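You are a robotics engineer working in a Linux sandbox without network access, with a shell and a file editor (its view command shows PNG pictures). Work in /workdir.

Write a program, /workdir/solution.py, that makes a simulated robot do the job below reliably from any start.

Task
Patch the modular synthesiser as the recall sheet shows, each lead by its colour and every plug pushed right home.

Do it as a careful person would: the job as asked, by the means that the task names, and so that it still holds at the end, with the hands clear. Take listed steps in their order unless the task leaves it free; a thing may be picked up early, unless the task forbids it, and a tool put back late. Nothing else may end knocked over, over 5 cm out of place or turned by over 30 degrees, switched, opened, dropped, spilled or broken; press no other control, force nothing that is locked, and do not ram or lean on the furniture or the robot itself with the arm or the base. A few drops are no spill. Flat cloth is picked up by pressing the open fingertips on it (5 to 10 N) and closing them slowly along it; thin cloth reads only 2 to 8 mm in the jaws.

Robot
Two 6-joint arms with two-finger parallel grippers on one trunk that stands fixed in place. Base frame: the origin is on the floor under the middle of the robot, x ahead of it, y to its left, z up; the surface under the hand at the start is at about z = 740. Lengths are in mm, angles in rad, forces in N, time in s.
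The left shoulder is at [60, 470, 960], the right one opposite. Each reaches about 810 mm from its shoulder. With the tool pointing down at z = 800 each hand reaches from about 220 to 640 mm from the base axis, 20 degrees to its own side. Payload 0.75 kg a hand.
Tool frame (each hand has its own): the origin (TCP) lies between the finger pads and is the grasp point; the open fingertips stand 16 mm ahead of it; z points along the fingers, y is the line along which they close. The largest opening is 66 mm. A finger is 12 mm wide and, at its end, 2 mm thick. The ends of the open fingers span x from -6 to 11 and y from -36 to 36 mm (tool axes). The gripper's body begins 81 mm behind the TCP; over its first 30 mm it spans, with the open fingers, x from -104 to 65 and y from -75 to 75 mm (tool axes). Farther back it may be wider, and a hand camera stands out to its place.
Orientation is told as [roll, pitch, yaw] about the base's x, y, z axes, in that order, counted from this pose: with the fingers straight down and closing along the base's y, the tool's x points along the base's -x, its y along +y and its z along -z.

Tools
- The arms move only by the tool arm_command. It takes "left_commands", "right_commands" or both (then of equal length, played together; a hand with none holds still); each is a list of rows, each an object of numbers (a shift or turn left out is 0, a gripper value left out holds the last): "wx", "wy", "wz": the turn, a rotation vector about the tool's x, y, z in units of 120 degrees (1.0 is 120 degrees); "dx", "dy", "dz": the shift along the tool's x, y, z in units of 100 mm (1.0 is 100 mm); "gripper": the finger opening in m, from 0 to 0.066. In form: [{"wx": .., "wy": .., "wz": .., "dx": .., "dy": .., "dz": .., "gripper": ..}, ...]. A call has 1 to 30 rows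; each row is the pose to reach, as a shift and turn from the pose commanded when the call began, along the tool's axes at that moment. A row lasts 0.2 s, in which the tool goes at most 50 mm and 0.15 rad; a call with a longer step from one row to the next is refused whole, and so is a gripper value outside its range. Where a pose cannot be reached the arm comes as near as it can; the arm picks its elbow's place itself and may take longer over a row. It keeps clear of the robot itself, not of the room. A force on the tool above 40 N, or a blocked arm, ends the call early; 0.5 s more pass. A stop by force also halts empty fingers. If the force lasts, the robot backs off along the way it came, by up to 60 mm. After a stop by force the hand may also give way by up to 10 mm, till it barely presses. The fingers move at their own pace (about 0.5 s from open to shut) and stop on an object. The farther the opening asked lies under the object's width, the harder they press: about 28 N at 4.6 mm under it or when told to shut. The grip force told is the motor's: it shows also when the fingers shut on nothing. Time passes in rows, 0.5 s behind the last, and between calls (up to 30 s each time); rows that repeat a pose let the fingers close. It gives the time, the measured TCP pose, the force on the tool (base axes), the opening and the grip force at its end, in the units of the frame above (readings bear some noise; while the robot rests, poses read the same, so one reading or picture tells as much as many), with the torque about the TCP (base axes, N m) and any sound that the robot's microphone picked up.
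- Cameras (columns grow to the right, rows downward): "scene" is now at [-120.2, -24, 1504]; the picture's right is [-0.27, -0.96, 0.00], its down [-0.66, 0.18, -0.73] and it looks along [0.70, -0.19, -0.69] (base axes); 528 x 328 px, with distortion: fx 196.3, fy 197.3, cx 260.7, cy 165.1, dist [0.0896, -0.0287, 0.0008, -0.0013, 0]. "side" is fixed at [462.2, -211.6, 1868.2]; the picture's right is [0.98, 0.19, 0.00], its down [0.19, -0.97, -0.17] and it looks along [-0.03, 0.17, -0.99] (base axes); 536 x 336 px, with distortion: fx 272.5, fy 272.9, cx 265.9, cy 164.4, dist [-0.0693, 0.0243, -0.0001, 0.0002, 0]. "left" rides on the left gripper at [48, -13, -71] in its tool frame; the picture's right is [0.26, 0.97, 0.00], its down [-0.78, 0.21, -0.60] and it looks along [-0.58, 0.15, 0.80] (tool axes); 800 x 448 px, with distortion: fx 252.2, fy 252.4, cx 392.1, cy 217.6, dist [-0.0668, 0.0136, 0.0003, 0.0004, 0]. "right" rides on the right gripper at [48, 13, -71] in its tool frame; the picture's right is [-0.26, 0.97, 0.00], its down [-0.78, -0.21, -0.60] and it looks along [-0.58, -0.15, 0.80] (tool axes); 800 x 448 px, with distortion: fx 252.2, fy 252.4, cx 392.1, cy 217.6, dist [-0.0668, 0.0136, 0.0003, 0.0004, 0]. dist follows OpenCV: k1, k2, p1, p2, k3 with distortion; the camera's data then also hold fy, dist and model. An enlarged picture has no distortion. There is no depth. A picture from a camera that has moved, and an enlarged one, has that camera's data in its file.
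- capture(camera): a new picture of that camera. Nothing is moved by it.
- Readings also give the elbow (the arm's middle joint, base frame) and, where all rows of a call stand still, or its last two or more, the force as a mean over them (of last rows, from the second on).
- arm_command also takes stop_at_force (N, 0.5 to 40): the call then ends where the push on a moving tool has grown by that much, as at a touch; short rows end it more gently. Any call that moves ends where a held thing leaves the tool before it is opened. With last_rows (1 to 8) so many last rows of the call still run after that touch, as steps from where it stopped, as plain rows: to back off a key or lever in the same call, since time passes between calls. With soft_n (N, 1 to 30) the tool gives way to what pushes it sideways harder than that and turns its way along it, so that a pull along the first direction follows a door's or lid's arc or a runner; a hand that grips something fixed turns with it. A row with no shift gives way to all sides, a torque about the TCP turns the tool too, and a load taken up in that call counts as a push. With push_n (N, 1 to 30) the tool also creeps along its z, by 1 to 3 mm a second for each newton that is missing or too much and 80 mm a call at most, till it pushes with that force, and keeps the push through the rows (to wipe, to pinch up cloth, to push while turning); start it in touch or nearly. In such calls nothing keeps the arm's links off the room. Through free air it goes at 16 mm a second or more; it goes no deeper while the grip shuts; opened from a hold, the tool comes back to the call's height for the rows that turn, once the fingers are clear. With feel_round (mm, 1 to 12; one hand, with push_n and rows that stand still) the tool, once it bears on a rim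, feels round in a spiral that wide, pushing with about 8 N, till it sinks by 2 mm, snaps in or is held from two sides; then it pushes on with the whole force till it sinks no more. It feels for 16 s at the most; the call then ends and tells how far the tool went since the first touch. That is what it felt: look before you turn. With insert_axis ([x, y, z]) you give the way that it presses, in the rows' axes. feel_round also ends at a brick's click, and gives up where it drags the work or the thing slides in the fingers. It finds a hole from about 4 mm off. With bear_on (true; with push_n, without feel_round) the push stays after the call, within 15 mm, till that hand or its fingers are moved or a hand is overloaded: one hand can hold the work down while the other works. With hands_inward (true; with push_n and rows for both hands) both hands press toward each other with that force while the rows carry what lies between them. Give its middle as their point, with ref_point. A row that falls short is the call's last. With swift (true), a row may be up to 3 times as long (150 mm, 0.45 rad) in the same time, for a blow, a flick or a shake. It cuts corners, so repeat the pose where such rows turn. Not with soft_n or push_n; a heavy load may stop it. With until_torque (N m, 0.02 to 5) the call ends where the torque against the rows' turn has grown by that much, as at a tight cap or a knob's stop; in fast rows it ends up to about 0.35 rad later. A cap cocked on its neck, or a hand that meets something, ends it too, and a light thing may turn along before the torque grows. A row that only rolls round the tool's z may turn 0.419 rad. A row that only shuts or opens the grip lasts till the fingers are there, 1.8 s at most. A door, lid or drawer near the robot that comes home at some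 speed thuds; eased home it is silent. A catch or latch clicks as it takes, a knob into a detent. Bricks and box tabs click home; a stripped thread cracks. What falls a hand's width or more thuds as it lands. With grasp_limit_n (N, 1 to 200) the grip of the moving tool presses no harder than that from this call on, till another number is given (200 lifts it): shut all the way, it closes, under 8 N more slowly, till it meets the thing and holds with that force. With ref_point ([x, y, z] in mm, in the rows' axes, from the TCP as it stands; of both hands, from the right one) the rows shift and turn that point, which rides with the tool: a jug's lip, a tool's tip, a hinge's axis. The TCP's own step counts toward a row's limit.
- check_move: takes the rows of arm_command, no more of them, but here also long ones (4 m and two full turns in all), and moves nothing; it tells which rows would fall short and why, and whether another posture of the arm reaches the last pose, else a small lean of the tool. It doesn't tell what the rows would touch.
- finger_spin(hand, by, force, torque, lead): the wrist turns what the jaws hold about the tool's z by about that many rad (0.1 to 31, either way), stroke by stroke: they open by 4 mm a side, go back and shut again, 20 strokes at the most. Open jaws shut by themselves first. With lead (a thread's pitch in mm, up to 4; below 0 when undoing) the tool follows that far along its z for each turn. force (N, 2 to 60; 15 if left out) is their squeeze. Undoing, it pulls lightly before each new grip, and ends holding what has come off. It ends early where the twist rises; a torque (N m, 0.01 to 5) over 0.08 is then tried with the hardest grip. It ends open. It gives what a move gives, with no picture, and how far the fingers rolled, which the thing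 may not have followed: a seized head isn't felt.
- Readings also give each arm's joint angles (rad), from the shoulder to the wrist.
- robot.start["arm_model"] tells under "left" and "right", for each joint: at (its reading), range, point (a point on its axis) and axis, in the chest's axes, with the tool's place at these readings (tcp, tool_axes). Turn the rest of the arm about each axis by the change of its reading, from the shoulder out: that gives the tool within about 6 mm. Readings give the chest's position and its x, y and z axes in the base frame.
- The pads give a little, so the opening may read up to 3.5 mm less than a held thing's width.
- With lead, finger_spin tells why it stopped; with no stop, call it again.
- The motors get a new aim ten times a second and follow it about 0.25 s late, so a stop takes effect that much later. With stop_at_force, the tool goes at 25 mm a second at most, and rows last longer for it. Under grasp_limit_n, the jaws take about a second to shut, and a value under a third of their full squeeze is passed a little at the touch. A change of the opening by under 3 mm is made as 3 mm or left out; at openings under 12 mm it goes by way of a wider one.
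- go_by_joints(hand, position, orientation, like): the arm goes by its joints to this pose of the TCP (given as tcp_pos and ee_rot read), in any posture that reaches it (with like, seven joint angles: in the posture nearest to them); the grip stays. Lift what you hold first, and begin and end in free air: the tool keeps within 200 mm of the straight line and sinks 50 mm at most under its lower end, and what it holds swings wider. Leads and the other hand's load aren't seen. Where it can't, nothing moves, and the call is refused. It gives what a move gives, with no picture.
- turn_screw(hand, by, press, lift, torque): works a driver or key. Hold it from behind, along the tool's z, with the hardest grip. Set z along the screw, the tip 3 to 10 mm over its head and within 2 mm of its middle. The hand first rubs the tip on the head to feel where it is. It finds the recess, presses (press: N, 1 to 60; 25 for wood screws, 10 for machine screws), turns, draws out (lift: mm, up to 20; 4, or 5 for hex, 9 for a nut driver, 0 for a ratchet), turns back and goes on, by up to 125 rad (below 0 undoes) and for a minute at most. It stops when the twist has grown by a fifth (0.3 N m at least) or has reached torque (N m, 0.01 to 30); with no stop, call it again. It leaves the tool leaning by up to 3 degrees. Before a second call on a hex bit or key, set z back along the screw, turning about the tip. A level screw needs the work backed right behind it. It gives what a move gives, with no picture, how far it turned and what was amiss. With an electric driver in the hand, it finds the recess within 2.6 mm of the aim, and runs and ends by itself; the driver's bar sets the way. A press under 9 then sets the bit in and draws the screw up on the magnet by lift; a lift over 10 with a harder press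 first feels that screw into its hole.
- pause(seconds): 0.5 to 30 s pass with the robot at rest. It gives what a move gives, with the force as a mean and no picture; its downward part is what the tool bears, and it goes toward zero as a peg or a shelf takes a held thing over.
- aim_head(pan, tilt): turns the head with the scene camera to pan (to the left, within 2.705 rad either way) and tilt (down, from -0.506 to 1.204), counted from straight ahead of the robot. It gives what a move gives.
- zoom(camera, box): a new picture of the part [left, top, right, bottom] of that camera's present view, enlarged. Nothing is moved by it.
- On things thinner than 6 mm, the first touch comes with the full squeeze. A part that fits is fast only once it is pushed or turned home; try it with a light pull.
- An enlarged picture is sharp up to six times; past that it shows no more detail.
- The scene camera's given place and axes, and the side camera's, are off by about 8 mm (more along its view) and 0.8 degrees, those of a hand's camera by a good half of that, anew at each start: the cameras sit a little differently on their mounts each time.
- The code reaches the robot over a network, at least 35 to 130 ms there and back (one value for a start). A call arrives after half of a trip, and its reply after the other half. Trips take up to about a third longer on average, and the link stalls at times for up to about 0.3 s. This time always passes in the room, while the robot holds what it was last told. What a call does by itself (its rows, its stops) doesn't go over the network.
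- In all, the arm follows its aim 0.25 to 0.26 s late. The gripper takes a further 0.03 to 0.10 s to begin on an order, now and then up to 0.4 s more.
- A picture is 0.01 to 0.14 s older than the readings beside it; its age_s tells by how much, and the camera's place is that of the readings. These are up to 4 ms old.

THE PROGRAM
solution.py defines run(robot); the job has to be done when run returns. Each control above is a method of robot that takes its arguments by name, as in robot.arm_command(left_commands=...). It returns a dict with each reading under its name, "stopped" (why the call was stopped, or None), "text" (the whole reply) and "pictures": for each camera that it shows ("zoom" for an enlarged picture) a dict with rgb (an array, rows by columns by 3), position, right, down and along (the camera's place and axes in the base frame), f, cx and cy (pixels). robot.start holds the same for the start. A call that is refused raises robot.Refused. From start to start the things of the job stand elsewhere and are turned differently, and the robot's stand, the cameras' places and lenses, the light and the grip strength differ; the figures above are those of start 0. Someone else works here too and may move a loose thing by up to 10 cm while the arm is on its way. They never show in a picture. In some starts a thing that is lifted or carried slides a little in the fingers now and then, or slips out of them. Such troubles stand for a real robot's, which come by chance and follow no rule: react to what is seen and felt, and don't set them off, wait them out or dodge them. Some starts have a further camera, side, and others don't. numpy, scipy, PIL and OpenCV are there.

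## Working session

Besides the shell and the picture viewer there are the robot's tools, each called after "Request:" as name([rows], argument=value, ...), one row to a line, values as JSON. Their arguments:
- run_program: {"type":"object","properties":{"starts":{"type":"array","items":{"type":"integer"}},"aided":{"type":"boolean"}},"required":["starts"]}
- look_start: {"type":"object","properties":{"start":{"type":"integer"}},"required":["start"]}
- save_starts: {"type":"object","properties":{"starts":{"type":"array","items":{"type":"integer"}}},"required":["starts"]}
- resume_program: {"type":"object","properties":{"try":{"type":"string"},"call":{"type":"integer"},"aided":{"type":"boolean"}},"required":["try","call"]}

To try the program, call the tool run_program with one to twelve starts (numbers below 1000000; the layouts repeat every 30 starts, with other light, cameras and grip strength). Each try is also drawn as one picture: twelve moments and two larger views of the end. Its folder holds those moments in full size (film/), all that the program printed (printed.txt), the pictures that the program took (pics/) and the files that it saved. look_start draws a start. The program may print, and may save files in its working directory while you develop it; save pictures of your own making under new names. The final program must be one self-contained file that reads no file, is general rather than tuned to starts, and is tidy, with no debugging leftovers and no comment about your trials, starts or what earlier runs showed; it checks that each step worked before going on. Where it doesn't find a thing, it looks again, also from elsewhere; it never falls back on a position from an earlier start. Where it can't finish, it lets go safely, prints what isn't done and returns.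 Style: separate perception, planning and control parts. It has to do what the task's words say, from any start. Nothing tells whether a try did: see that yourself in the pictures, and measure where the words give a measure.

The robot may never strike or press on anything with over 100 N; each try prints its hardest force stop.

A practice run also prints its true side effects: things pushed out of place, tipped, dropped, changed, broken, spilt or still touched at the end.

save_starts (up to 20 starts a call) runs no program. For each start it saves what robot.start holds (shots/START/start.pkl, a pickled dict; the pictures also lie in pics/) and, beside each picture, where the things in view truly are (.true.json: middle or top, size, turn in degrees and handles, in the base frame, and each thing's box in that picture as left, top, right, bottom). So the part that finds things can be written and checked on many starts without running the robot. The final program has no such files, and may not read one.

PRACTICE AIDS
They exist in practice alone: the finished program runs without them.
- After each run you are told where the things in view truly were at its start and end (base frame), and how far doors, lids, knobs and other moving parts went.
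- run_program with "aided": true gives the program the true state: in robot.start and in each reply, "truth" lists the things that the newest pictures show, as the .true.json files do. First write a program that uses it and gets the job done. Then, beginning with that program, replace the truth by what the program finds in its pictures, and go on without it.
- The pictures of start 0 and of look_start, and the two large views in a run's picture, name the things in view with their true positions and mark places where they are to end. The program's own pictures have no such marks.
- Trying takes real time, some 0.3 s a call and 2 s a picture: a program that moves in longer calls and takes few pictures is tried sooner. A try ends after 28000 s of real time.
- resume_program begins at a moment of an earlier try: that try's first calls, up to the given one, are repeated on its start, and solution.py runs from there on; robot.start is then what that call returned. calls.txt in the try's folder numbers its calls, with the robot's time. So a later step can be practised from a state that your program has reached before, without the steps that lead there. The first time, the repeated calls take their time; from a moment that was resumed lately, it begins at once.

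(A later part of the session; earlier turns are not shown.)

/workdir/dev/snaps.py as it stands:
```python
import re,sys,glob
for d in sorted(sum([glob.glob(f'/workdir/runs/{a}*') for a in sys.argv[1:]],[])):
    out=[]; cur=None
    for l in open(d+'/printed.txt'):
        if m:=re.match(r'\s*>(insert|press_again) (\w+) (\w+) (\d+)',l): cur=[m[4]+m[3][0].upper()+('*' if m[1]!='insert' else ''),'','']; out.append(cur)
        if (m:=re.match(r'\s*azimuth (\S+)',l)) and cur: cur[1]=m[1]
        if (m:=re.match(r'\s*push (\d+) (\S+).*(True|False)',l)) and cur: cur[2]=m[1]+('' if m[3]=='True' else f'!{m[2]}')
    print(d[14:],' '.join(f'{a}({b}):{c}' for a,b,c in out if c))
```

Request:
run_program(starts=[47,48,49,50,51,52,53,54,55,56,57,59])

```text
start 47: the program ran to its end; ended at 1147 s after 765 calls; force stops 0; side effects: modular purple lead a is still touched; modular purple lead b is still touched; picture: runs/049_start47/film.png
truly, at the start (base frame, mm): yellow patch lead middle [314.0, 339.0, 743.0]; yellow patch plug middle [440.0, 357.0, 747.0], turned 91.0 degrees; yellow patch plug middle [439.0, 312.0, 747.0], turned 88.0 degrees; white patch lead middle [292.0, -329.0, 743.0]; white patch plug middle [418.0, -308.0, 747.0], turned 89.0 degrees; white patch plug middle [417.0, -353.0, 747.0], turned 89.0 degrees; blue patch lead middle [364.0, 259.0, 743.0]; blue patch plug middle [491.0, 272.0, 747.0], turned 86.0 degrees; blue patch plug middle [487.0, 227.0, 747.0], turned 86.0 degrees; green patch lead middle [307.0, -251.0, 743.0]; green patch plug middle [429.0, -215.0, 747.0], turned 96.0 degrees; green patch plug middle [434.0, -259.0, 747.0], turned 96.0 degrees; red patch lead middle [420.0, 399.0, 743.0]; red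 patch plug middle [542.0, 379.0, 747.0], turned 78.0 degrees; red patch plug middle [533.0, 335.0, 747.0], turned 78.0 degrees; purple patch lead middle [317.0, -439.0, 743.0]
truly, at the end (base frame, mm): yellow patch lead middle [293.0, 298.0, 903.0]; yellow patch plug middle [344.0, 306.0, 808.0], turned 168.0 degrees; yellow patch plug middle [350.0, 251.0, 808.0], turned 75.0 degrees; white patch lead middle [413.0, 71.0, 834.0]; white patch plug middle [362.0, 139.0, 808.0], turned -95.0 degrees; white patch plug middle [374.0, 28.0, 808.0], turned 107.0 degrees; blue patch lead middle [388.0, 400.0, 743.0]; blue patch plug middle [479.0, 314.0, 747.0], turned 40.0 degrees; blue patch plug middle [470.0, 303.0, 747.0], turned 45.0 degrees; green patch lead middle [292.0, 125.0, 842.0]; green patch plug middle [356.0, 195.0, 808.0], turned -100.0 degrees; green patch plug middle [325.0, 79.0, 808.0], turned 23.0 degrees; red patch lead middle [302.0, 91.0, 877.0]; red patch plug middle [368.0, 84.0, 808.0], turned -16.0 degrees; red patch plug middle [331.0, 23.0, 808.0], turned -116.0 degrees; purple patch lead middle [376.0, -71.0, 976.0]
ny setbacks') ['run:2495', 'job:2492', 'work:2393', 'patch_lead:2341']
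                                                                                                                                                                                                                                                                                                                                                                                                                                                                                                                                                                                                                                                                                                                                                                                                                                                                                                                                                                                                                                                                                                                                                                                                                                                                                                                                                                                                                                                                                                                                                                                                                                                                                                                                                                                                                                                                                                                                                                                                                                                                                                                                                                                                                                                                                                                                                                                                                                                                                                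
seated 8 t 1144.7 real 2107

start 48: the program ran to its end; ended at 1180 s after 750 calls; force stops 0; side effects: none; picture: runs/049_start48/film.png
truly, at the start (base frame, mm): yellow patch lead middle [478.0, 315.0, 744.0]; yellow patch plug middle [602.0, 291.0, 747.0], turned 71.0 degrees; yellow patch plug middle [593.0, 256.0, 747.0], turned 70.0 degrees; white patch lead middle [406.0, -379.0, 743.0]; white patch plug middle [532.0, -359.0, 747.0], turned 89.0 degrees; white patch plug middle [531.0, -404.0, 747.0], turned 89.0 degrees; blue patch lead middle [357.0, 230.0, 743.0]; blue patch plug middle [485.0, 224.0, 747.0], turned 77.0 degrees; blue patch plug middle [475.0, 180.0, 747.0], turned 77.0 degrees; green patch lead middle [396.0, -307.0, 743.0]; green patch plug middle [520.0, -274.0, 747.0], turned 95.0 degrees; green patch plug middle [523.0, -319.0, 747.0], turned 95.0 degrees; red patch lead middle [403.0, 362.0, 745.0]; red patch plug middle [517.0, 426.0, 747.0], turned 109.0 degrees; red patch plug middle [528.0, 381.0, 747.0], turned 108.0 degrees; purple patch lead middle [308.0, -480.0, 743.0]
truly, at the end (base frame, mm): yellow patch lead middle [482.0, 55.0, 877.0]; yellow patch plug middle [417.0, 28.0, 808.0], turned 20.0 degrees; yellow patch plug middle [428.0, 83.0, 808.0], turned 101.0 degrees; white patch lead middle [355.0, -17.0, 840.0]; white patch plug middle [386.0, 91.0, 808.0], turned -101.0 degrees; white patch plug middle [396.0, -82.0, 808.0], turned 74.0 degrees; blue patch lead middle [395.0, -79.0, 897.0]; blue patch plug middle [333.0, -184.0, 808.0], turned -85.0 degrees; blue patch plug middle [375.0, 36.0, 808.0], turned 129.0 degrees; green patch lead middle [409.0, -110.0, 838.0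]; green patch plug middle [407.0, -27.0, 808.0], turned -132.0 degrees; green patch plug middle [344.0, -129.0, 808.0], turned 77.0 degrees; red patch lead middle [366.0, -99.0, 869.0]; red patch plug middle [386.0, -137.0, 808.0], turned -2.0 degrees; red patch plug middle [354.0, -74.0, 808.0], turned 147.0 degrees; purple patch lead middle [286.0, -187.0, 874.0]
 [3.2], 11: [3.7], 12: [0.7]} {2: 0, 6: 0, 9: 0, 13: 0}
END 1179.9 []
                                                                                                                                                                                                                                                                                                                                                                                                                                                                                                                                                                                                                                                                                                                                                                                                                                                                                                                                                                                                                                                                                                                                                                                                                                                                                                                                                                                                                                                                                                                                                                                                                                                                                                                                                                                                                                                                                                                                                                                                                                         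                                                                                                                                                                                                                                                                                                                                                                                                                                                       
seated 12 t 1179.9 real 2163

start 49: the program ran to its end; ended at 1041 s after 644 calls; force stops 0; side effects: none; picture: runs/049_start49/film.png
truly, at the start (base frame, mm): yellow patch lead middle [332.0, 323.0, 743.0]; yellow patch plug middle [457.0, 351.0, 747.0], turned 93.0 degrees; yellow patch plug middle [459.0, 306.0, 747.0], turned 93.0 degrees; white patch lead middle [321.0, -330.0, 743.0]; white patch plug middle [447.0, -306.0, 747.0], turned 90.0 degrees; white patch plug middle [447.0, -351.0, 747.0], turned 90.0 degrees; blue patch lead middle [307.0, 232.0, 743.0]; blue patch plug middle [431.0, 264.0, 747.0], turned 95.0 degrees; blue patch plug middle [435.0, 219.0, 747.0], turned 95.0 degrees; green patch lead middle [274.0, -262.0, 743.0]; green patch plug middle [392.0, -211.0, 747.0], turned 103.0 degrees; green patch plug middle [402.0, -255.0, 747.0], turned 103.0 degrees; red patch lead middle [364.0, 444.0, 743.0]; red patch plug middle [489.0, 470.0, 747.0], turned 92.0 degrees; red patch plug middle [490.0, 425.0, 747.0], turned 92.0 degrees; purple patch lead middle [383.0, -428.0, 743.0]
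truly, at the end (base frame, mm): yellow patch lead middle [296.0, 107.0, 840.0]; yellow patch plug middle [342.0, 93.0, 808.0], turned 48.0 degrees; yellow patch plug middle [342.0, 148.0, 808.0], turned 95.0 degrees; white patch lead middle [319.0, 35.0, 846.0]; white patch plug middle [299.0, 148.0, 808.0], turned -77.0 degrees; white patch plug middle [343.0, -20.0, 808.0], turned 98.0 degrees; blue patch lead middle [325.0, -20.0, 887.0]; blue patch plug middle [300.0, -132.0, 808.0], turned 65.0 degrees; blue patch plug middle [299.0, 92.0, 808.0], turned -177.0 degrees; green patch lead middle [380.0, -43.0, 854.0]; green patch plug middle [300.0, -76.0, 808.0], turned -84.0 degrees; green patch plug middle [343.0, 36.0, 808.0], turned 113.0 degrees; red patch lead middle [362.0, -12.0, 899.0]; red patch plug middle [343.0, -76.0, 808.0], turned 22.0 degrees; red patch plug middle [300.0, -20.0, 808.0], turned 106.0 degrees; purple patch lead middle [322.0, -123.0, 842.0]
 5.2, 4.0, 2.6], 12: [1.5], 3: [4.4], 13: [1.7]} {9: 0}
END 1040.8 []
                                                                                                                                                                                                                                                                                                                                                                                                                                                                                                                                                                                                                                                                                                                                                                                                                                                                                                                                                                                                                                                                                                                                                                                                                                                                                                                                                                                      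                                                                                                                                                                                                                                                                                                                                                                                                                                                                                                                                                                                                                                                                                                                                                                                                                                                                                                                                                                                                                                                                                                          
seated 12 t 1040.8 real 1812

start 50: the program ran to its end; ended at 1271 s after 805 calls; force stops 0; side effects: none; picture: runs/049_start50/film.png
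truly, at the start (base frame, mm): yellow patch lead middle [416.0, 380.0, 743.0]; yellow patch plug middle [543.0, 402.0, 747.0], turned 90.0 degrees; yellow patch plug middle [543.0, 357.0, 747.0], turned 90.0 degrees; white patch lead middle [475.0, -264.0, 744.0]; white patch plug middle [603.0, -260.0, 747.0], turned 77.0 degrees; white patch plug middle [596.0, -304.0, 747.0], turned 84.0 degrees; blue patch lead middle [313.0, 240.0, 743.0]; blue patch plug middle [415.0, 317.0, 747.0], turned 117.0 degrees; blue patch plug middle [436.0, 276.0, 747.0], turned 117.0 degrees; green patch lead middle [487.0, -212.0, 744.0]; green patch plug middle [585.0, -130.0, 747.0], turned 122.0 degrees; green patch plug middle [603.0, -162.0, 747.0], turned 122.0 degrees; red patch lead middle [386.0, 525.0, 743.0]; red patch plug middle [512.0, 542.0, 747.0], turned 87.0 degrees; red patch plug middle [510.0, 497.0, 747.0], turned 87.0 degrees; purple patch lead middle [302.0, -390.0, 743.0]
truly, at the end (base frame, mm): yellow patch lead middle [443.0, 153.0, 857.0]; yellow patch plug middle [470.0, 128.0, 808.0], turned 103.0 degrees; yellow patch plug middle [456.0, 74.0, 808.0], turned 47.0 degrees; white patch lead middle [437.0, 51.0, 914.0]; white patch plug middle [428.0, -34.0, 808.0], turned 84.0 degrees; white patch plug middle [428.0, 139.0, 808.0], turned 81.0 degrees; blue patch lead middle [395.0, -35.0, 864.0]; blue patch plug middle [359.0, -133.0, 808.0], turned 45.0 degrees; blue patch plug middle [414.0, 84.0, 808.0], turned 64.0 degrees; green patch lead middle [408.0, -17.0, 928.0]; green patch plug middle [442.0, 19.0, 808.0], turned 175.0 degrees; green patch plug middle [373.0, -78.0, 808.0], turned -113.0 degrees; red patch lead middle [404.0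, -109.0, 879.0]; red patch plug middle [386.0, -24.0, 808.0], turned 66.0 degrees; red patch plug middle [414.0, -89.0, 808.0], turned 11.0 degrees; purple patch lead middle [404.0, -84.0, 898.0]
9: [2.6], 3: [4.2], 13: [3.9], 11: [3.3], 12: [2.9]} {}
END 1270.9 []
                                                                                                                                                                                                                                                                                                                                                                                                                                                                                                                                                                                                                                                                                                                                                                                                                                                                                                                                                                                                                                                                                                                                                                                                                                                                                                                                                                                                                                                                                                                                                                                                                                                                                                                                                                                                                                                                                                                                                                                                                                                                                                                                                                                                                     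                                                                                                                                                                                                                                                                           
seated 12 t 1270.9 real 2291

start 51: the program ran to its end; ended at 1063 s after 657 calls; force stops 0; side effects: none; picture: runs/049_start51/film.png
truly, at the start (base frame, mm): yellow patch lead middle [408.0, 178.0, 743.0]; yellow patch plug middle [527.0, 226.0, 747.0], turned 102.0 degrees; yellow patch plug middle [536.0, 182.0, 747.0], turned 102.0 degrees; white patch lead middle [327.0, -421.0, 743.0]; white patch plug middle [454.0, -404.0, 747.0], turned 87.0 degrees; white patch plug middle [452.0, -448.0, 747.0], turned 82.0 degrees; blue patch lead middle [269.0, 140.0, 744.0]; blue patch plug middle [391.0, 179.0, 747.0], turned 90.0 degrees; blue patch plug middle [397.0, 131.0, 747.0], turned 97.0 degrees; green patch lead middle [322.0, -326.0, 743.0]; green patch plug middle [448.0, -305.0, 747.0], turned 89.0 degrees; green patch plug middle [447.0, -350.0, 747.0], turned 89.0 degrees; red patch lead middle [401.0, 340.0, 743.0]; red patch plug middle [527.0, 359.0, 747.0], turned 89.0 degrees; red patch plug middle [526.0, 314.0, 747.0], turned 89.0 degrees; purple patch lead middle [431.0, -465.0, 743.0]
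truly, at the end (base frame, mm): yellow patch lead middle [402.0, 43.0, 901.0]; yellow patch plug middle [349.0, -10.0, 808.0], turned -71.0 degrees; yellow patch plug middle [348.0, 45.0, 808.0], turned 174.0 degrees; white patch lead middle [355.0, -17.0, 876.0]; white patch plug middle [305.0, 44.0, 808.0], turned 95.0 degrees; white patch plug middle [353.0, -122.0, 808.0], turned -2.0 degrees; blue patch lead middle [268.0, -128.0, 856.0]; blue patch plug middle [313.0, -236.0, 808.0], turned 144.0 degrees; blue patch plug middle [306.0, -12.0, 808.0], turned -18.0 degrees; green patch lead middle [379.0, -151.0, 837.0]; green patch plug middle [311.0, -180.0, 808.0], turned -110.0 degrees; green patch plug middle [351.0, -67.0, 808.0], turned 88.0 degrees; red patch lead middle [374.0, -116.0, 896.0]; red patch plug middle [354.0, -178.0, 808.0], turned 23.0 degrees; red patch plug middle [310.0, -124.0, 808.0], turned 114.0 degrees; purple patch lead middle [315.0, -199.0, 932.0]
9: [2.8], 3: [4.4], 13: [0.2], 11: [4.2], 12: [2.7]} {}
END 1062.6 []
                                                                                                                                                                                                                                                                                                                                                                                                                                                                                                                                                                                                                                                                                                                                                                                                                                                                                                                                                                                                                                                                                                                                                                                                                                                                                                                                                                             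                                                                                                                                                                                                                                                                                                                                                                                                                                                                                                                                                                                                                                                                                                                                                                                                                                                                                                                                                                                                                                                                                                                   
seated 12 t 1062.6 real 1857

start 52: the program ran to its end; ended at 1153 s after 684 calls; force stops 0; side effects: none; picture: runs/049_start52/film.png
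truly, at the start (base frame, mm): yellow patch lead middle [492.0, 236.0, 743.0]; yellow patch plug middle [620.0, 242.0, 747.0], turned 83.0 degrees; yellow patch plug middle [615.0, 197.0, 747.0], turned 83.0 degrees; white patch lead middle [390.0, -443.0, 743.0]; white patch plug middle [513.0, -406.0, 747.0], turned 96.0 degrees; white patch plug middle [518.0, -451.0, 747.0], turned 96.0 degrees; blue patch lead middle [388.0, 138.0, 743.0]; blue patch plug middle [501.0, 195.0, 747.0], turned 105.0 degrees; blue patch plug middle [514.0, 157.0, 747.0], turned 108.0 degrees; green patch lead middle [389.0, -350.0, 743.0]; green patch plug middle [513.0, -316.0, 747.0], turned 95.0 degrees; green patch plug middle [517.0, -361.0, 747.0], turned 95.0 degrees; red patch lead middle [344.0, 315.0, 743.0]; red patch plug middle [458.0, 372.0, 747.0], turned 107.0 degrees; red patch plug middle [471.0, 329.0, 747.0], turned 107.0 degrees; purple patch lead middle [320.0, -506.0, 743.0]
truly, at the end (base frame, mm): yellow patch lead middle [438.0, 31.0, 928.0]; yellow patch plug middle [459.0, 50.0, 808.0], turned 55.0 degrees; yellow patch plug middle [460.0, -6.0, 808.0], turned -138.0 degrees; white patch lead middle [413.0, -39.0, 888.0]; white patch plug middle [416.0, 49.0, 808.0], turned 72.0 degrees; white patch plug middle [462.0, -118.0, 808.0], turned -119.0 degrees; blue patch lead middle [430.0, -107.0, 905.0]; blue patch plug middle [421.0, -230.0, 808.0], turned 28.0 degrees; blue patch plug middle [417.0, -7.0, 808.0], turned 167.0 degrees; green patch lead middle [489.0, -133.0, 843.0]; green patch plug middle [420.0, -175.0, 808.0], turned -101.0 degrees; green patch plug middle [461.0, -62.0, 808.0], turned -1.0 degrees; red patch lead middle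 [483.0, -105.0, 875.0]; red patch plug middle [463.0, -174.0, 808.0], turned 26.0 degrees; red patch plug middle [419.0, -119.0, 808.0], turned 122.0 degrees; purple patch lead middle [411.0, -208.0, 927.0]
1.0], 3: [2.9], 13: [0.9], 11: [3.3], 12: [0.4]} {6: 0}
END 1153.0 []
                                                                                                                                                                                                                                                                                                                                                                                                                                                                                                                                                                                                                                                                                                                                                                                                                                                                                                                                                                                                                                                                                                                                                                                                                                                                                                                                                                                                                                                                                                                                                                                                                                                                                                                                                                                                                                                                                                                                                                                                                                                                                                                                                                                                          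                                                                                                                                                                                                                                                                                      
seated 12 t 1153.0 real 1993

start 53: the program ran to its end; ended at 1270 s after 727 calls; force stops 0; side effects: none; picture: runs/049_start53/film.png
truly, at the start (base frame, mm): yellow patch lead middle [442.0, 230.0, 743.0]; yellow patch plug middle [569.0, 251.0, 747.0], turned 89.0 degrees; yellow patch plug middle [568.0, 206.0, 747.0], turned 89.0 degrees; white patch lead middle [420.0, -422.0, 743.0]; white patch plug middle [546.0, -404.0, 747.0], turned 88.0 degrees; white patch plug middle [545.0, -443.0, 747.0], turned 91.0 degrees; blue patch lead middle [467.0, 145.0, 743.0]; blue patch plug middle [593.0, 167.0, 747.0], turned 90.0 degrees; blue patch plug middle [593.0, 122.0, 747.0], turned 90.0 degrees; green patch lead middle [467.0, -346.0, 743.0]; green patch plug middle [592.0, -323.0, 747.0], turned 90.0 degrees; green patch plug middle [592.0, -368.0, 747.0], turned 90.0 degrees; red patch lead middle [568.0, 274.0, 743.0]; red patch plug middle [673.0, 314.0, 747.0], turned 122.0 degrees; red patch plug middle [696.0, 276.0, 747.0], turned 122.0 degrees; purple patch lead middle [536.0, -501.0, 743.0]
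truly, at the end (base frame, mm): yellow patch lead middle [501.0, 0.0, 880.0]; yellow patch plug middle [553.0, 37.0, 808.0], turned 131.0 degrees; yellow patch plug middle [544.0, -18.0, 808.0], turned 39.0 degrees; white patch lead middle [514.0, -36.0, 926.0]; white patch plug middle [511.0, 44.0, 808.0], turned 15.0 degrees; white patch plug middle [524.0, -128.0, 808.0], turned -56.0 degrees; blue patch lead middle [453.0, -116.0, 863.0]; blue patch plug middle [501.0, -11.0, 808.0], turned 138.0 degrees; blue patch plug middle [463.0, -231.0, 808.0], turned -173.0 degrees; green patch lead middle [536.0, -141.0, 849.0]; green patch plug middle [534.0, -73.0, 808.0], turned -102.0 degrees; green patch plug middle [472.0, -176.0, 808.0], turned -121.0 degrees; red patch lead middle [531.0, -139.0, 894.0]; red patch plug middle [515.0, -184.0, 808.0], turned 100.0 degrees; red patch plug middle [482.0, -121.0, 808.0], turned 101.0 degrees; purple patch lead middle [477.0, -166.0, 918.0]
.2], 3: [2.2], 13: [1.7], 11: [4.0], 12: [4.3]} {12: 0}
END 1269.8 []
                                                                                                                                                                                                                                                                                                                                                                                                                                                                                                                                                                                                                                                                                                                                                                                                                                                                                                                                                                                                                                                                                                                                                                                                                                                                                                                                                                          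                                                                                                                                                                                                                                                                                                                                                                                                                                                                                                                                                                                                                                                                                                                                                                                                                                                                                                                                                                                                                                                                                                                      
seated 12 t 1269.8 real 2103

start 54: the program ran to its end; ended at 1207 s after 748 calls; force stops 0; side effects: none; picture: runs/049_start54/film.png
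truly, at the start (base frame, mm): yellow patch lead middle [510.0, 278.0, 743.0]; yellow patch plug middle [631.0, 322.0, 747.0], turned 100.0 degrees; yellow patch plug middle [638.0, 278.0, 747.0], turned 100.0 degrees; white patch lead middle [532.0, -313.0, 743.0]; white patch plug middle [658.0, -290.0, 747.0], turned 90.0 degrees; white patch plug middle [657.0, -335.0, 747.0], turned 90.0 degrees; blue patch lead middle [380.0, 299.0, 744.0]; blue patch plug middle [508.0, 279.0, 747.0], turned 67.0 degrees; blue patch plug middle [488.0, 233.0, 747.0], turned 64.0 degrees; green patch lead middle [370.0, -283.0, 743.0]; green patch plug middle [488.0, -233.0, 747.0], turned 103.0 degrees; green patch plug middle [497.0, -275.0, 747.0], turned 102.0 degrees; red patch lead middle [325.0, 490.0, 743.0]; red patch plug middle [442.0, 438.0, 747.0], turned 56.0 degrees; red patch plug middle [416.0, 400.0, 747.0], turned 56.0 degrees; purple patch lead middle [463.0, -525.0, 743.0]
truly, at the end (base frame, mm): yellow patch lead middle [467.0, 123.0, 846.0]; yellow patch plug middle [524.0, 138.0, 808.0], turned 123.0 degrees; yellow patch plug middle [518.0, 82.0, 808.0], turned 172.0 degrees; white patch lead middle [444.0, 38.0, 831.0]; white patch plug middle [481.0, 142.0, 808.0], turned 161.0 degrees; white patch plug middle [508.0, -29.0, 808.0], turned 36.0 degrees; blue patch lead middle [499.0, -27.0, 868.0]; blue patch plug middle [454.0, -137.0, 808.0], turned 6.0 degrees; blue patch plug middle [475.0, 86.0, 808.0], turned 81.0 degrees; green patch lead middle [465.0, -46.0, 841.0]; green patch plug middle [460.0, -81.0, 808.0], turned -123.0 degrees; green patch plug middle [513.0, 26.0, 808.0], turned -85.0 degrees; red patch lead middle [423.0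, -84.0, 865.0]; red patch plug middle [465.0, -25.0, 808.0], turned 134.0 degrees; red patch plug middle [502.0, -85.0, 808.0], turned 28.0 degrees; purple patch lead middle [444.0, -114.0, 928.0]
9: [1.7], 3: [3.6], 13: [1.6], 11: [3.4], 12: [1.2]} {}
END 1207.1 []
                                                                                                                                                                                                                                                                                                                                                                                                                                                                                                                                                                                                                                                                                                                                                                                                                                                                                                                                                                                                                                                                                                                                                                                                                                                                                                                                                                                                                                                                                                                                                                                                                                                                                                                                                                                                                                                                                                                                                                                                                                                                                                                                                                                                                    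                                                                                                                                                                                                                                                                            
seated 12 t 1207.1 real 2186

start 55: the program ran to its end; ended at 1277 s after 850 calls; force stops 0; side effects: none; picture: runs/049_start55/film.png
truly, at the start (base frame, mm): yellow patch lead middle [571.0, 152.0, 743.0]; yellow patch plug middle [689.0, 149.0, 747.0], turned 94.0 degrees; yellow patch plug middle [693.0, 104.0, 747.0], turned 94.0 degrees; white patch lead middle [444.0, -426.0, 743.0]; white patch plug middle [570.0, -402.0, 747.0], turned 91.0 degrees; white patch plug middle [570.0, -447.0, 747.0], turned 91.0 degrees; blue patch lead middle [380.0, 133.0, 743.0]; blue patch plug middle [507.0, 147.0, 747.0], turned 86.0 degrees; blue patch plug middle [504.0, 102.0, 747.0], turned 86.0 degrees; green patch lead middle [338.0, -352.0, 743.0]; green patch plug middle [465.0, -332.0, 747.0], turned 89.0 degrees; green patch plug middle [464.0, -377.0, 747.0], turned 89.0 degrees; red patch lead middle [491.0, 421.0, 743.0]; red patch plug middle [608.0, 371.0, 747.0], turned 57.0 degrees; red patch plug middle [584.0, 333.0, 747.0], turned 57.0 degrees; purple patch lead middle [501.0, -522.0, 743.0]
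truly, at the end (base frame, mm): yellow patch lead middle [571.0, 153.0, 743.0]; yellow patch plug middle [689.0, 149.0, 747.0], turned 94.0 degrees; yellow patch plug middle [693.0, 104.0, 747.0], turned 94.0 degrees; white patch lead middle [462.0, -34.0, 845.0]; white patch plug middle [453.0, 30.0, 808.0], turned 67.0 degrees; white patch plug middle [493.0, -139.0, 808.0], turned -122.0 degrees; blue patch lead middle [455.0, -128.0, 851.0]; blue patch plug middle [452.0, -26.0, 808.0], turned 146.0 degrees; blue patch plug middle [448.0, -250.0, 808.0], turned 150.0 degrees; green patch lead middle [475.0, -163.0, 835.0]; green patch plug middle [449.0, -194.0, 809.0], turned -47.0 degrees; green patch plug middle [494.0, -83.0, 808.0], turned -51.0 degrees; red patch lead middle [479.0, -146.0, 928.0]; red patch plug middle [450.0, -138.0, 808.0], turned 86.0 degrees; red patch plug middle [492.0, -195.0, 808.0], turned -3.0 degrees; purple patch lead middle [480.0, -190.0, 900.0]
ntimeError('too many setbacks') ['run:2495', 'job:2492', 'work:2392']
                                                                                                                                                                                                                                                                                                                                                                                                                                                                                                                                                                                                                                                                                                                                                                                                                                                                                                                                                                                                                                                                                                                                                                                                                                                                                                                                                                            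                                                                                                                                                                                                                                                                                                                                                                                                                                                                                                                                                                                                                                                                                                                                                                                                                                                                                                                                                                                                                                                                                                                    
seated 10 t 1275.9 real 2166

start 56: the program ran to its end; ended at 1331 s after 834 calls; force stops 7, the hardest at 86 N; side effects: modular purple lead is still touched; picture: runs/049_start56/film.png
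truly, at the start (base frame, mm): yellow patch lead middle [331.0, 175.0, 743.0]; yellow patch plug middle [456.0, 204.0, 747.0], turned 93.0 degrees; yellow patch plug middle [458.0, 159.0, 747.0], turned 93.0 degrees; white patch lead middle [367.0, -481.0, 743.0]; white patch plug middle [492.0, -458.0, 747.0], turned 90.0 degrees; white patch plug middle [492.0, -503.0, 747.0], turned 90.0 degrees; blue patch lead middle [429.0, 103.0, 743.0]; blue patch plug middle [554.0, 130.0, 747.0], turned 92.0 degrees; blue patch plug middle [556.0, 85.0, 747.0], turned 92.0 degrees; green patch lead middle [367.0, -396.0, 743.0]; green patch plug middle [492.0, -373.0, 747.0], turned 90.0 degrees; green patch plug middle [492.0, -418.0, 747.0], turned 90.0 degrees; red patch lead middle [467.0, 243.0, 743.0]; red patch plug middle [589.0, 281.0, 747.0], turned 97.0 degrees; red patch plug middle [595.0, 237.0, 747.0], turned 97.0 degrees; purple patch lead middle [346.0, -552.0, 743.0]
truly, at the end (base frame, mm): yellow patch lead middle [369.0, -64.0, 931.0]; yellow patch plug middle [395.0, -46.0, 808.0], turned 134.0 degrees; yellow patch plug middle [375.0, -98.0, 808.0], turned -80.0 degrees; white patch lead middle [381.0, -127.0, 867.0]; white patch plug middle [336.0, -203.0, 808.0], turned -121.0 degrees; white patch plug middle [355.0, -31.0, 808.0], turned -37.0 degrees; blue patch lead middle [260.0, -174.0, 850.0]; blue patch plug middle [335.0, -83.0, 808.0], turned 73.0 degrees; blue patch plug middle [256.0, -292.0, 808.0], turned -155.0 degrees; green patch lead middle [345.0, -219.0, 833.0]; green patch plug middle [275.0, -240.0, 808.0], turned -62.0 degrees; green patch plug middle [355.0, -151.0, 808.0], turned -63.0 degrees; red patch lead middle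 [329.0, -201.0, 924.0]; red patch plug middle [316.0, -255.0, 808.0], turned 1.0 degrees; red patch plug middle [295.0, -188.0, 809.0], turned 123.0 degrees; purple patch lead middle [390.0, -458.0, 1275.0]
ntimeError('too many setbacks') ['run:2495', 'job:2492', 'work:2392']
                                                                                                                                                                                                                                                                                                                                                                                                                                                                                                                                                                                                                                                                                                                                                                                                                                                                                                                                                                                                                                                                                                                                                                                                                                                                                                                                                                                                                                                                                                                                                                                                                                                                                                                                                                                                                                                                                                                                                                                                                                                                                                                                                                                                          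                                                                                                                                                                                                                                                                                      
seated 10 t 1330.2 real 2559

start 57: the program ran to its end; ended at 1336 s after 835 calls; force stops 0; side effects: none; picture: runs/049_start57/film.png
truly, at the start (base frame, mm): yellow patch lead middle [317.0, 312.0, 746.0]; yellow patch plug middle [437.0, 353.0, 747.0], turned 97.0 degrees; yellow patch plug middle [448.0, 308.0, 747.0], turned 83.0 degrees; white patch lead middle [308.0, -342.0, 743.0]; white patch plug middle [431.0, -307.0, 747.0], turned 95.0 degrees; white patch plug middle [435.0, -351.0, 747.0], turned 95.0 degrees; blue patch lead middle [401.0, 236.0, 744.0]; blue patch plug middle [524.0, 248.0, 747.0], turned 76.0 degrees; blue patch plug middle [527.0, 196.0, 747.0], turned 83.0 degrees; green patch lead middle [324.0, -236.0, 743.0]; green patch plug middle [451.0, -219.0, 747.0], turned 87.0 degrees; green patch plug middle [449.0, -264.0, 747.0], turned 87.0 degrees; red patch lead middle [434.0, 308.0, 744.0]; red patch plug middle [539.0, 382.0, 747.0], turned 114.0 degrees; red patch plug middle [557.0, 340.0, 747.0], turned 113.0 degrees; purple patch lead middle [284.0, -417.0, 743.0]
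truly, at the end (base frame, mm): yellow patch lead middle [332.0, 138.0, 912.0]; yellow patch plug middle [362.0, 79.0, 808.0], turned -27.0 degrees; yellow patch plug middle [367.0, 135.0, 808.0], turned -132.0 degrees; white patch lead middle [333.0, 19.0, 845.0]; white patch plug middle [324.0, 138.0, 808.0], turned -100.0 degrees; white patch plug middle [353.0, -33.0, 808.0], turned 86.0 degrees; blue patch lead middle [275.0, -30.0, 901.0]; blue patch plug middle [320.0, 83.0, 808.0], turned 104.0 degrees; blue patch plug middle [300.0, -140.0, 808.0], turned 17.0 degrees; green patch lead middle [388.0, -50.0, 887.0]; green patch plug middle [305.0, -85.0, 808.0], turned -97.0 degrees; green patch plug middle [358.0, 23.0, 808.0], turned 119.0 degrees; red patch lead middle [378.0, -27.0, 885.0]; red patch plug middle [348.0, -89.0, 808.0], turned 15.0 degrees; red patch plug middle [310.0, -29.0, 808.0], turned 136.0 degrees; purple patch lead middle [307.0, -91.0, 929.0]
3: [1.0], 2: [1.7], 0: [2.1]} {4: 0, 6: 0, 11: 0, 2: 0}
END 1335.2 []
                                                                                                                                                                                                                                                                                                                                                                                                                                                                                                                                                                                                                                                                                                                                                                                                                                                                                                                                                                                                                                                                                                                                                                                                                                                                                                                                                                                    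                                                                                                                                                                                                                                                                                                                                                                                                                                                                                                                                                                                                                                                                                                                                                                                                                                                                                                                                                                                                                                                                                                            
seated 12 t 1335.2 real 2279

start 59: the program ran to its end; ended at 1105 s after 668 calls; force stops 0; side effects: none; picture: runs/049_start59/film.png
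truly, at the start (base frame, mm): yellow patch lead middle [286.0, 259.0, 743.0]; yellow patch plug middle [414.0, 252.0, 747.0], turned 77.0 degrees; yellow patch plug middle [403.0, 209.0, 747.0], turned 80.0 degrees; white patch lead middle [439.0, -448.0, 743.0]; white patch plug middle [561.0, -409.0, 747.0], turned 97.0 degrees; white patch plug middle [567.0, -453.0, 747.0], turned 97.0 degrees; blue patch lead middle [441.0, 140.0, 743.0]; blue patch plug middle [561.0, 184.0, 747.0], turned 100.0 degrees; blue patch plug middle [569.0, 140.0, 747.0], turned 100.0 degrees; green patch lead middle [400.0, -334.0, 743.0]; green patch plug middle [525.0, -306.0, 747.0], turned 92.0 degrees; green patch plug middle [526.0, -351.0, 747.0], turned 92.0 degrees; red patch lead middle [501.0, 233.0, 743.0]; red patch plug middle [614.0, 292.0, 747.0], turned 108.0 degrees; red patch plug middle [627.0, 249.0, 747.0], turned 108.0 degrees; purple patch lead middle [430.0, -586.0, 743.0]
truly, at the end (base frame, mm): yellow patch lead middle [542.0, 34.0, 882.0]; yellow patch plug middle [480.0, 50.0, 808.0], turned 118.0 degrees; yellow patch plug middle [481.0, -6.0, 808.0], turned 128.0 degrees; white patch lead middle [499.0, -29.0, 877.0]; white patch plug middle [483.0, -118.0, 808.0], turned -80.0 degrees; white patch plug middle [438.0, 49.0, 808.0], turned 29.0 degrees; blue patch lead middle [475.0, -112.0, 882.0]; blue patch plug middle [441.0, -230.0, 808.0], turned 95.0 degrees; blue patch plug middle [438.0, -7.0, 808.0], turned 165.0 degrees; green patch lead middle [509.0, -131.0, 840.0]; green patch plug middle [440.0, -174.0, 808.0], turned -75.0 degrees; green patch plug middle [482.0, -62.0, 808.0], turned 2.0 degrees; red patch lead middle [458.0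, -185.0, 838.0]; red patch plug middle [484.0, -174.0, 808.0], turned 135.0 degrees; red patch plug middle [440.0, -118.0, 808.0], turned 143.0 degrees; purple patch lead middle [441.0, -193.0, 932.0]
9: [1.5], 3: [3.7], 13: [1.7], 11: [3.1], 12: [1.3]} {}
END 1104.8 []
                                                                                                                                                                                                                                                                                                                                                                                                                                                                                                                                                                                                                                                                                                                                                                                                                                                                                                                                                                                                                                                                                                                                                                                                                                                                                                                                                                                                                                                                                                                                                                                                                                                                                                                                                                                                                                                                                                                                                                                                                                                                                                                                                                                                                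                                                                                                                                                                                                                                                                                
seated 12 t 1104.8 real 1859
```

```bash
cd /workdir; ls runs/049_start47 | head -20; cat dev/sb.sh; for d in runs/049_*; do echo "== $d"; grep -h "^setback" $d/printed.txt | cut -c10-90 | uniq -c; done
```

```text
cal.pkl
calls.pkl
calls.txt
film
film.png
log.pkl
pics
printed.txt
solution.py
states.pkl
#!/bin/bash
# setbacks with context: run.start [lines before] [max setbacks]
for a in $1; do echo "== $a"; grep -v '^\s*$' runs/$(printf %03d ${a%.*})_start${a#*.}/printed.txt | sed 's/^ *//' | grep -v "^chose at 0" | grep -m${3:-20} -B${2:-3} "^setback\|STOPPED\|HEARD\|FAILED\|^END" | cut -c1-130 | tr '\n' '|' | sed 's/|--|/\n/g'; echo; done
== runs/049_start47
      1 a free move was cut short (stopped in row 19 (left hand): the arm was blocked; th
      3 OSCILLATOR PITCH does not show where it should
      1 the synthesiser has been shifted
      1 the red plug is not where the right hand looked for it
      2 the red plug does not show in the left hand
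      1 the synthesiser has been shifted
      1 the red plug did not go home in FILTER IN
      1 the synthesiser has been shifted
      4 AMPLIFIER IN does not show where it should
== runs/049_start48
      1 the red plug has slid in the fingers
      1 the red plug did not go home in FILTER IN
== runs/049_start49
== runs/049_start50
      1 the right hand got a poor grip on the red plug
      1 the right hand can't reach [ 312.  -11. 1413.]
      3 the blue plug was not seen to hang still
      2 the synthesiser has been shifted
== runs/049_start51
== runs/049_start52
== runs/049_start53
      1 the right hand does not hold the purple plug
== runs/049_start54
      1 CLOCK HALF does not show where it should
== runs/049_start55
      4 no posture was found to pick up the yellow lead
      1 the yellow plug is not where the left hand looked for it
      2 no posture was found to pick up the yellow lead
      4 FILTER IN does not show where it should
      1 the red plug did not go home in FILTER IN
      1 the red plug has slid in the fingers
      1 the left hand got a poor grip on the purple plug
      1 no posture was found to pick up the yellow lead
== runs/049_start56
      3 the white plug did not go home in OSCILLATOR PITCH
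      1 a free move was cut short (stopped in row 7 (right hand): the force on the tool p
      2 the purple plug does not show in the left hand
      1 the synthesiser has been shifted
      6 the purple plug does not show in FILTER OUT
      1 a free move was cut short (stopped in row 20 (right hand): the force on the tool 
      1 a free move was cut short (stopped in row 5 (right hand): the force on the tool p
      3 a free move was cut short (stopped in row 4 (right hand): the force on the tool p
      1 a free move was cut short (stopped in row 3 (right hand): the force on the tool p
      1 the right hand can't reach [ 389. -487. 1276.]
== runs/049_start57
      2 the white plug did not go home in OSCILLATOR PITCH
      1 the left hand got a poor grip on the purple plug
      2 ENVELOPE GATE does not show where it should
== runs/049_start59
```

```bash
cd /workdir && python3 dev/snaps.py 049; grep -c receded runs/049_*/printed.txt | cut -d: -f2 | tr '\n' ' '; grep -n "force\b.*N\|STOPPED" runs/049_start56/printed.txt | cut -c1-150
```

```text
049_start47 0L(24):14 2R(32):30 4L(8):24 10L(-28):19 1L(20):19 6L(4):19 7R(0):19 9R(92):30!9.8 9R(96):29
049_start48 0R(28):24 2R(16):19 4L(-16):24 10L(-40):19 1L(16):19 6L(-28):14 7R(-12):19 9R(84):30!-5.4 9R(108):24 3R(12):19 13R(-20):24 11L(-88):29 12R(96):19
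049_start49 10L(-112):19 4L(4):19 0L(-108):24 2R(20):19 1L(32):24 6L(-12):24 7R(-32):19 9R(92):24 11R(92):24 12R(108):19 3L(32):14 13R(88):24
049_start50 4L(-96):14 10R(-8):24 2L(-96):19 0L(-104):24 1L(28):24 6L(-16):24 7R(12):24 9R(92):19 3L(0):19 13R(-16):19 11L(-24):24 12R(96):19
049_start51 10L(-88):24 4L(-24):24 0R(16):19 2R(-4):14 1L(32):29 6R(112):24 7R(-24):19 9R(92):19 3L(-84):24 13R(108):24 11R(-60):24 12R(104):24
049_start52 4L(-28):19 10R(-32):24 0L(-96):24 2R(12):29 1L(8):24 6R(-12):29 7R(-24):19 9R(96):19 3R(8):24 13R(92):19 11L(-48):19 12R(100):19
049_start53 0L(-68):29 2R(16):24 4R(4):19 10R(104):19 1L(-8):24 6R(-24):24 7R(-20):19 9R(84):19 3L(-20):19 13R(100):19 11R(-28):19 12R(96):29
049_start54 4L(-16):24 10R(-12):29 2L(-80):19 0L(-88):24 1L(-88):24 6L(-20):29 7R(8):19 9R(92):19 3L(12):24 13R(-20):19 11L(-28):19 12R(96):19
049_start55 4L(-72):29 10R(100):14 1L(0):24 6R(-12):24 7R(-28):19 9R(92):30!-3.5 9R(64):19 11R(-32):24 12R(92):24 3L(-16):29 13R(80):24
049_start56 4L(-76):19 10R(104):19 0R(8):19 2R(-12):24 1L(-96):24 6R(-20):30!2.6 6R(-20):30!2.1 6R(-20):30!2.3 6R(4):24 7R(-24):14 9R(88):19 3L(-24):24 13R(96):24 11R(-28):24
049_start57 10L(-104):24 4L(8):19 1L(-120):19 6L(-20):30!-3.6 6L(-12):30!1.0 6L(-20):19 7R(-28):19 9R(88):24 11R(88):24 12R(104):19 3R(36):19 13R(84):24 2L(-96):29 0L(-112):19
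049_start59 4L(-72):29 10R(104):24 0L(-88):19 2R(16):24 1L(4):19 6R(-16):24 7R(-16):24 9R(100):19 3R(8):19 13R(96):19 11R(-24):24 12R(100):29
0 0 0 2 1 0 2 2 1 2 2 1 591:    STOPPED stopped in row 7 (right hand): the force on the tool passed its limit at 40 N (the reading
592:setback: a free move was cut short (stopped in row 7 (right hand): the force on the tool passed its limit at 40 N (the readings are from after the
671:    STOPPED stopped in row 20 (right hand): the force on the tool passed its limit at 79 N (the readin
672:setback: a free move was cut short (stopped in row 20 (right hand): the force on the tool passed its limit at 79 N (the readings are from after th
673:    STOPPED stopped in row 5 (right hand): the force on the tool passed its limit at 86 N (the reading
674:setback: a free move was cut short (stopped in row 5 (right hand): the force on the tool passed its limit at 86 N (the readings are from after the
675:    STOPPED stopped in row 4 (right hand): the force on the tool passed its limit at 84 N (the reading
676:setback: a free move was cut short (stopped in row 4 (right hand): the force on the tool passed its limit at 84 N (the readings are from after the
677:  STOPPED stopped in row 4 (right hand): the force on the tool passed its limit at 71 N (the reading
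678:setback: a free move was cut short (stopped in row 4 (right hand): the force on the tool passed its limit at 71 N (the readings are from after the
679:  STOPPED stopped in row 4 (right hand): the force on the tool passed its limit at 68 N (the reading
680:setback: a free move was cut short (stopped in row 4 (right hand): the force on the tool passed its limit at 68 N (the readings are from after the
681:  STOPPED stopped in row 3 (right hand): the force on the tool passed its limit at 60 N (the reading
682:setback: a free move was cut short (stopped in row 3 (right hand): the force on the tool passed its limit at 60 N (the readings are from after the
```

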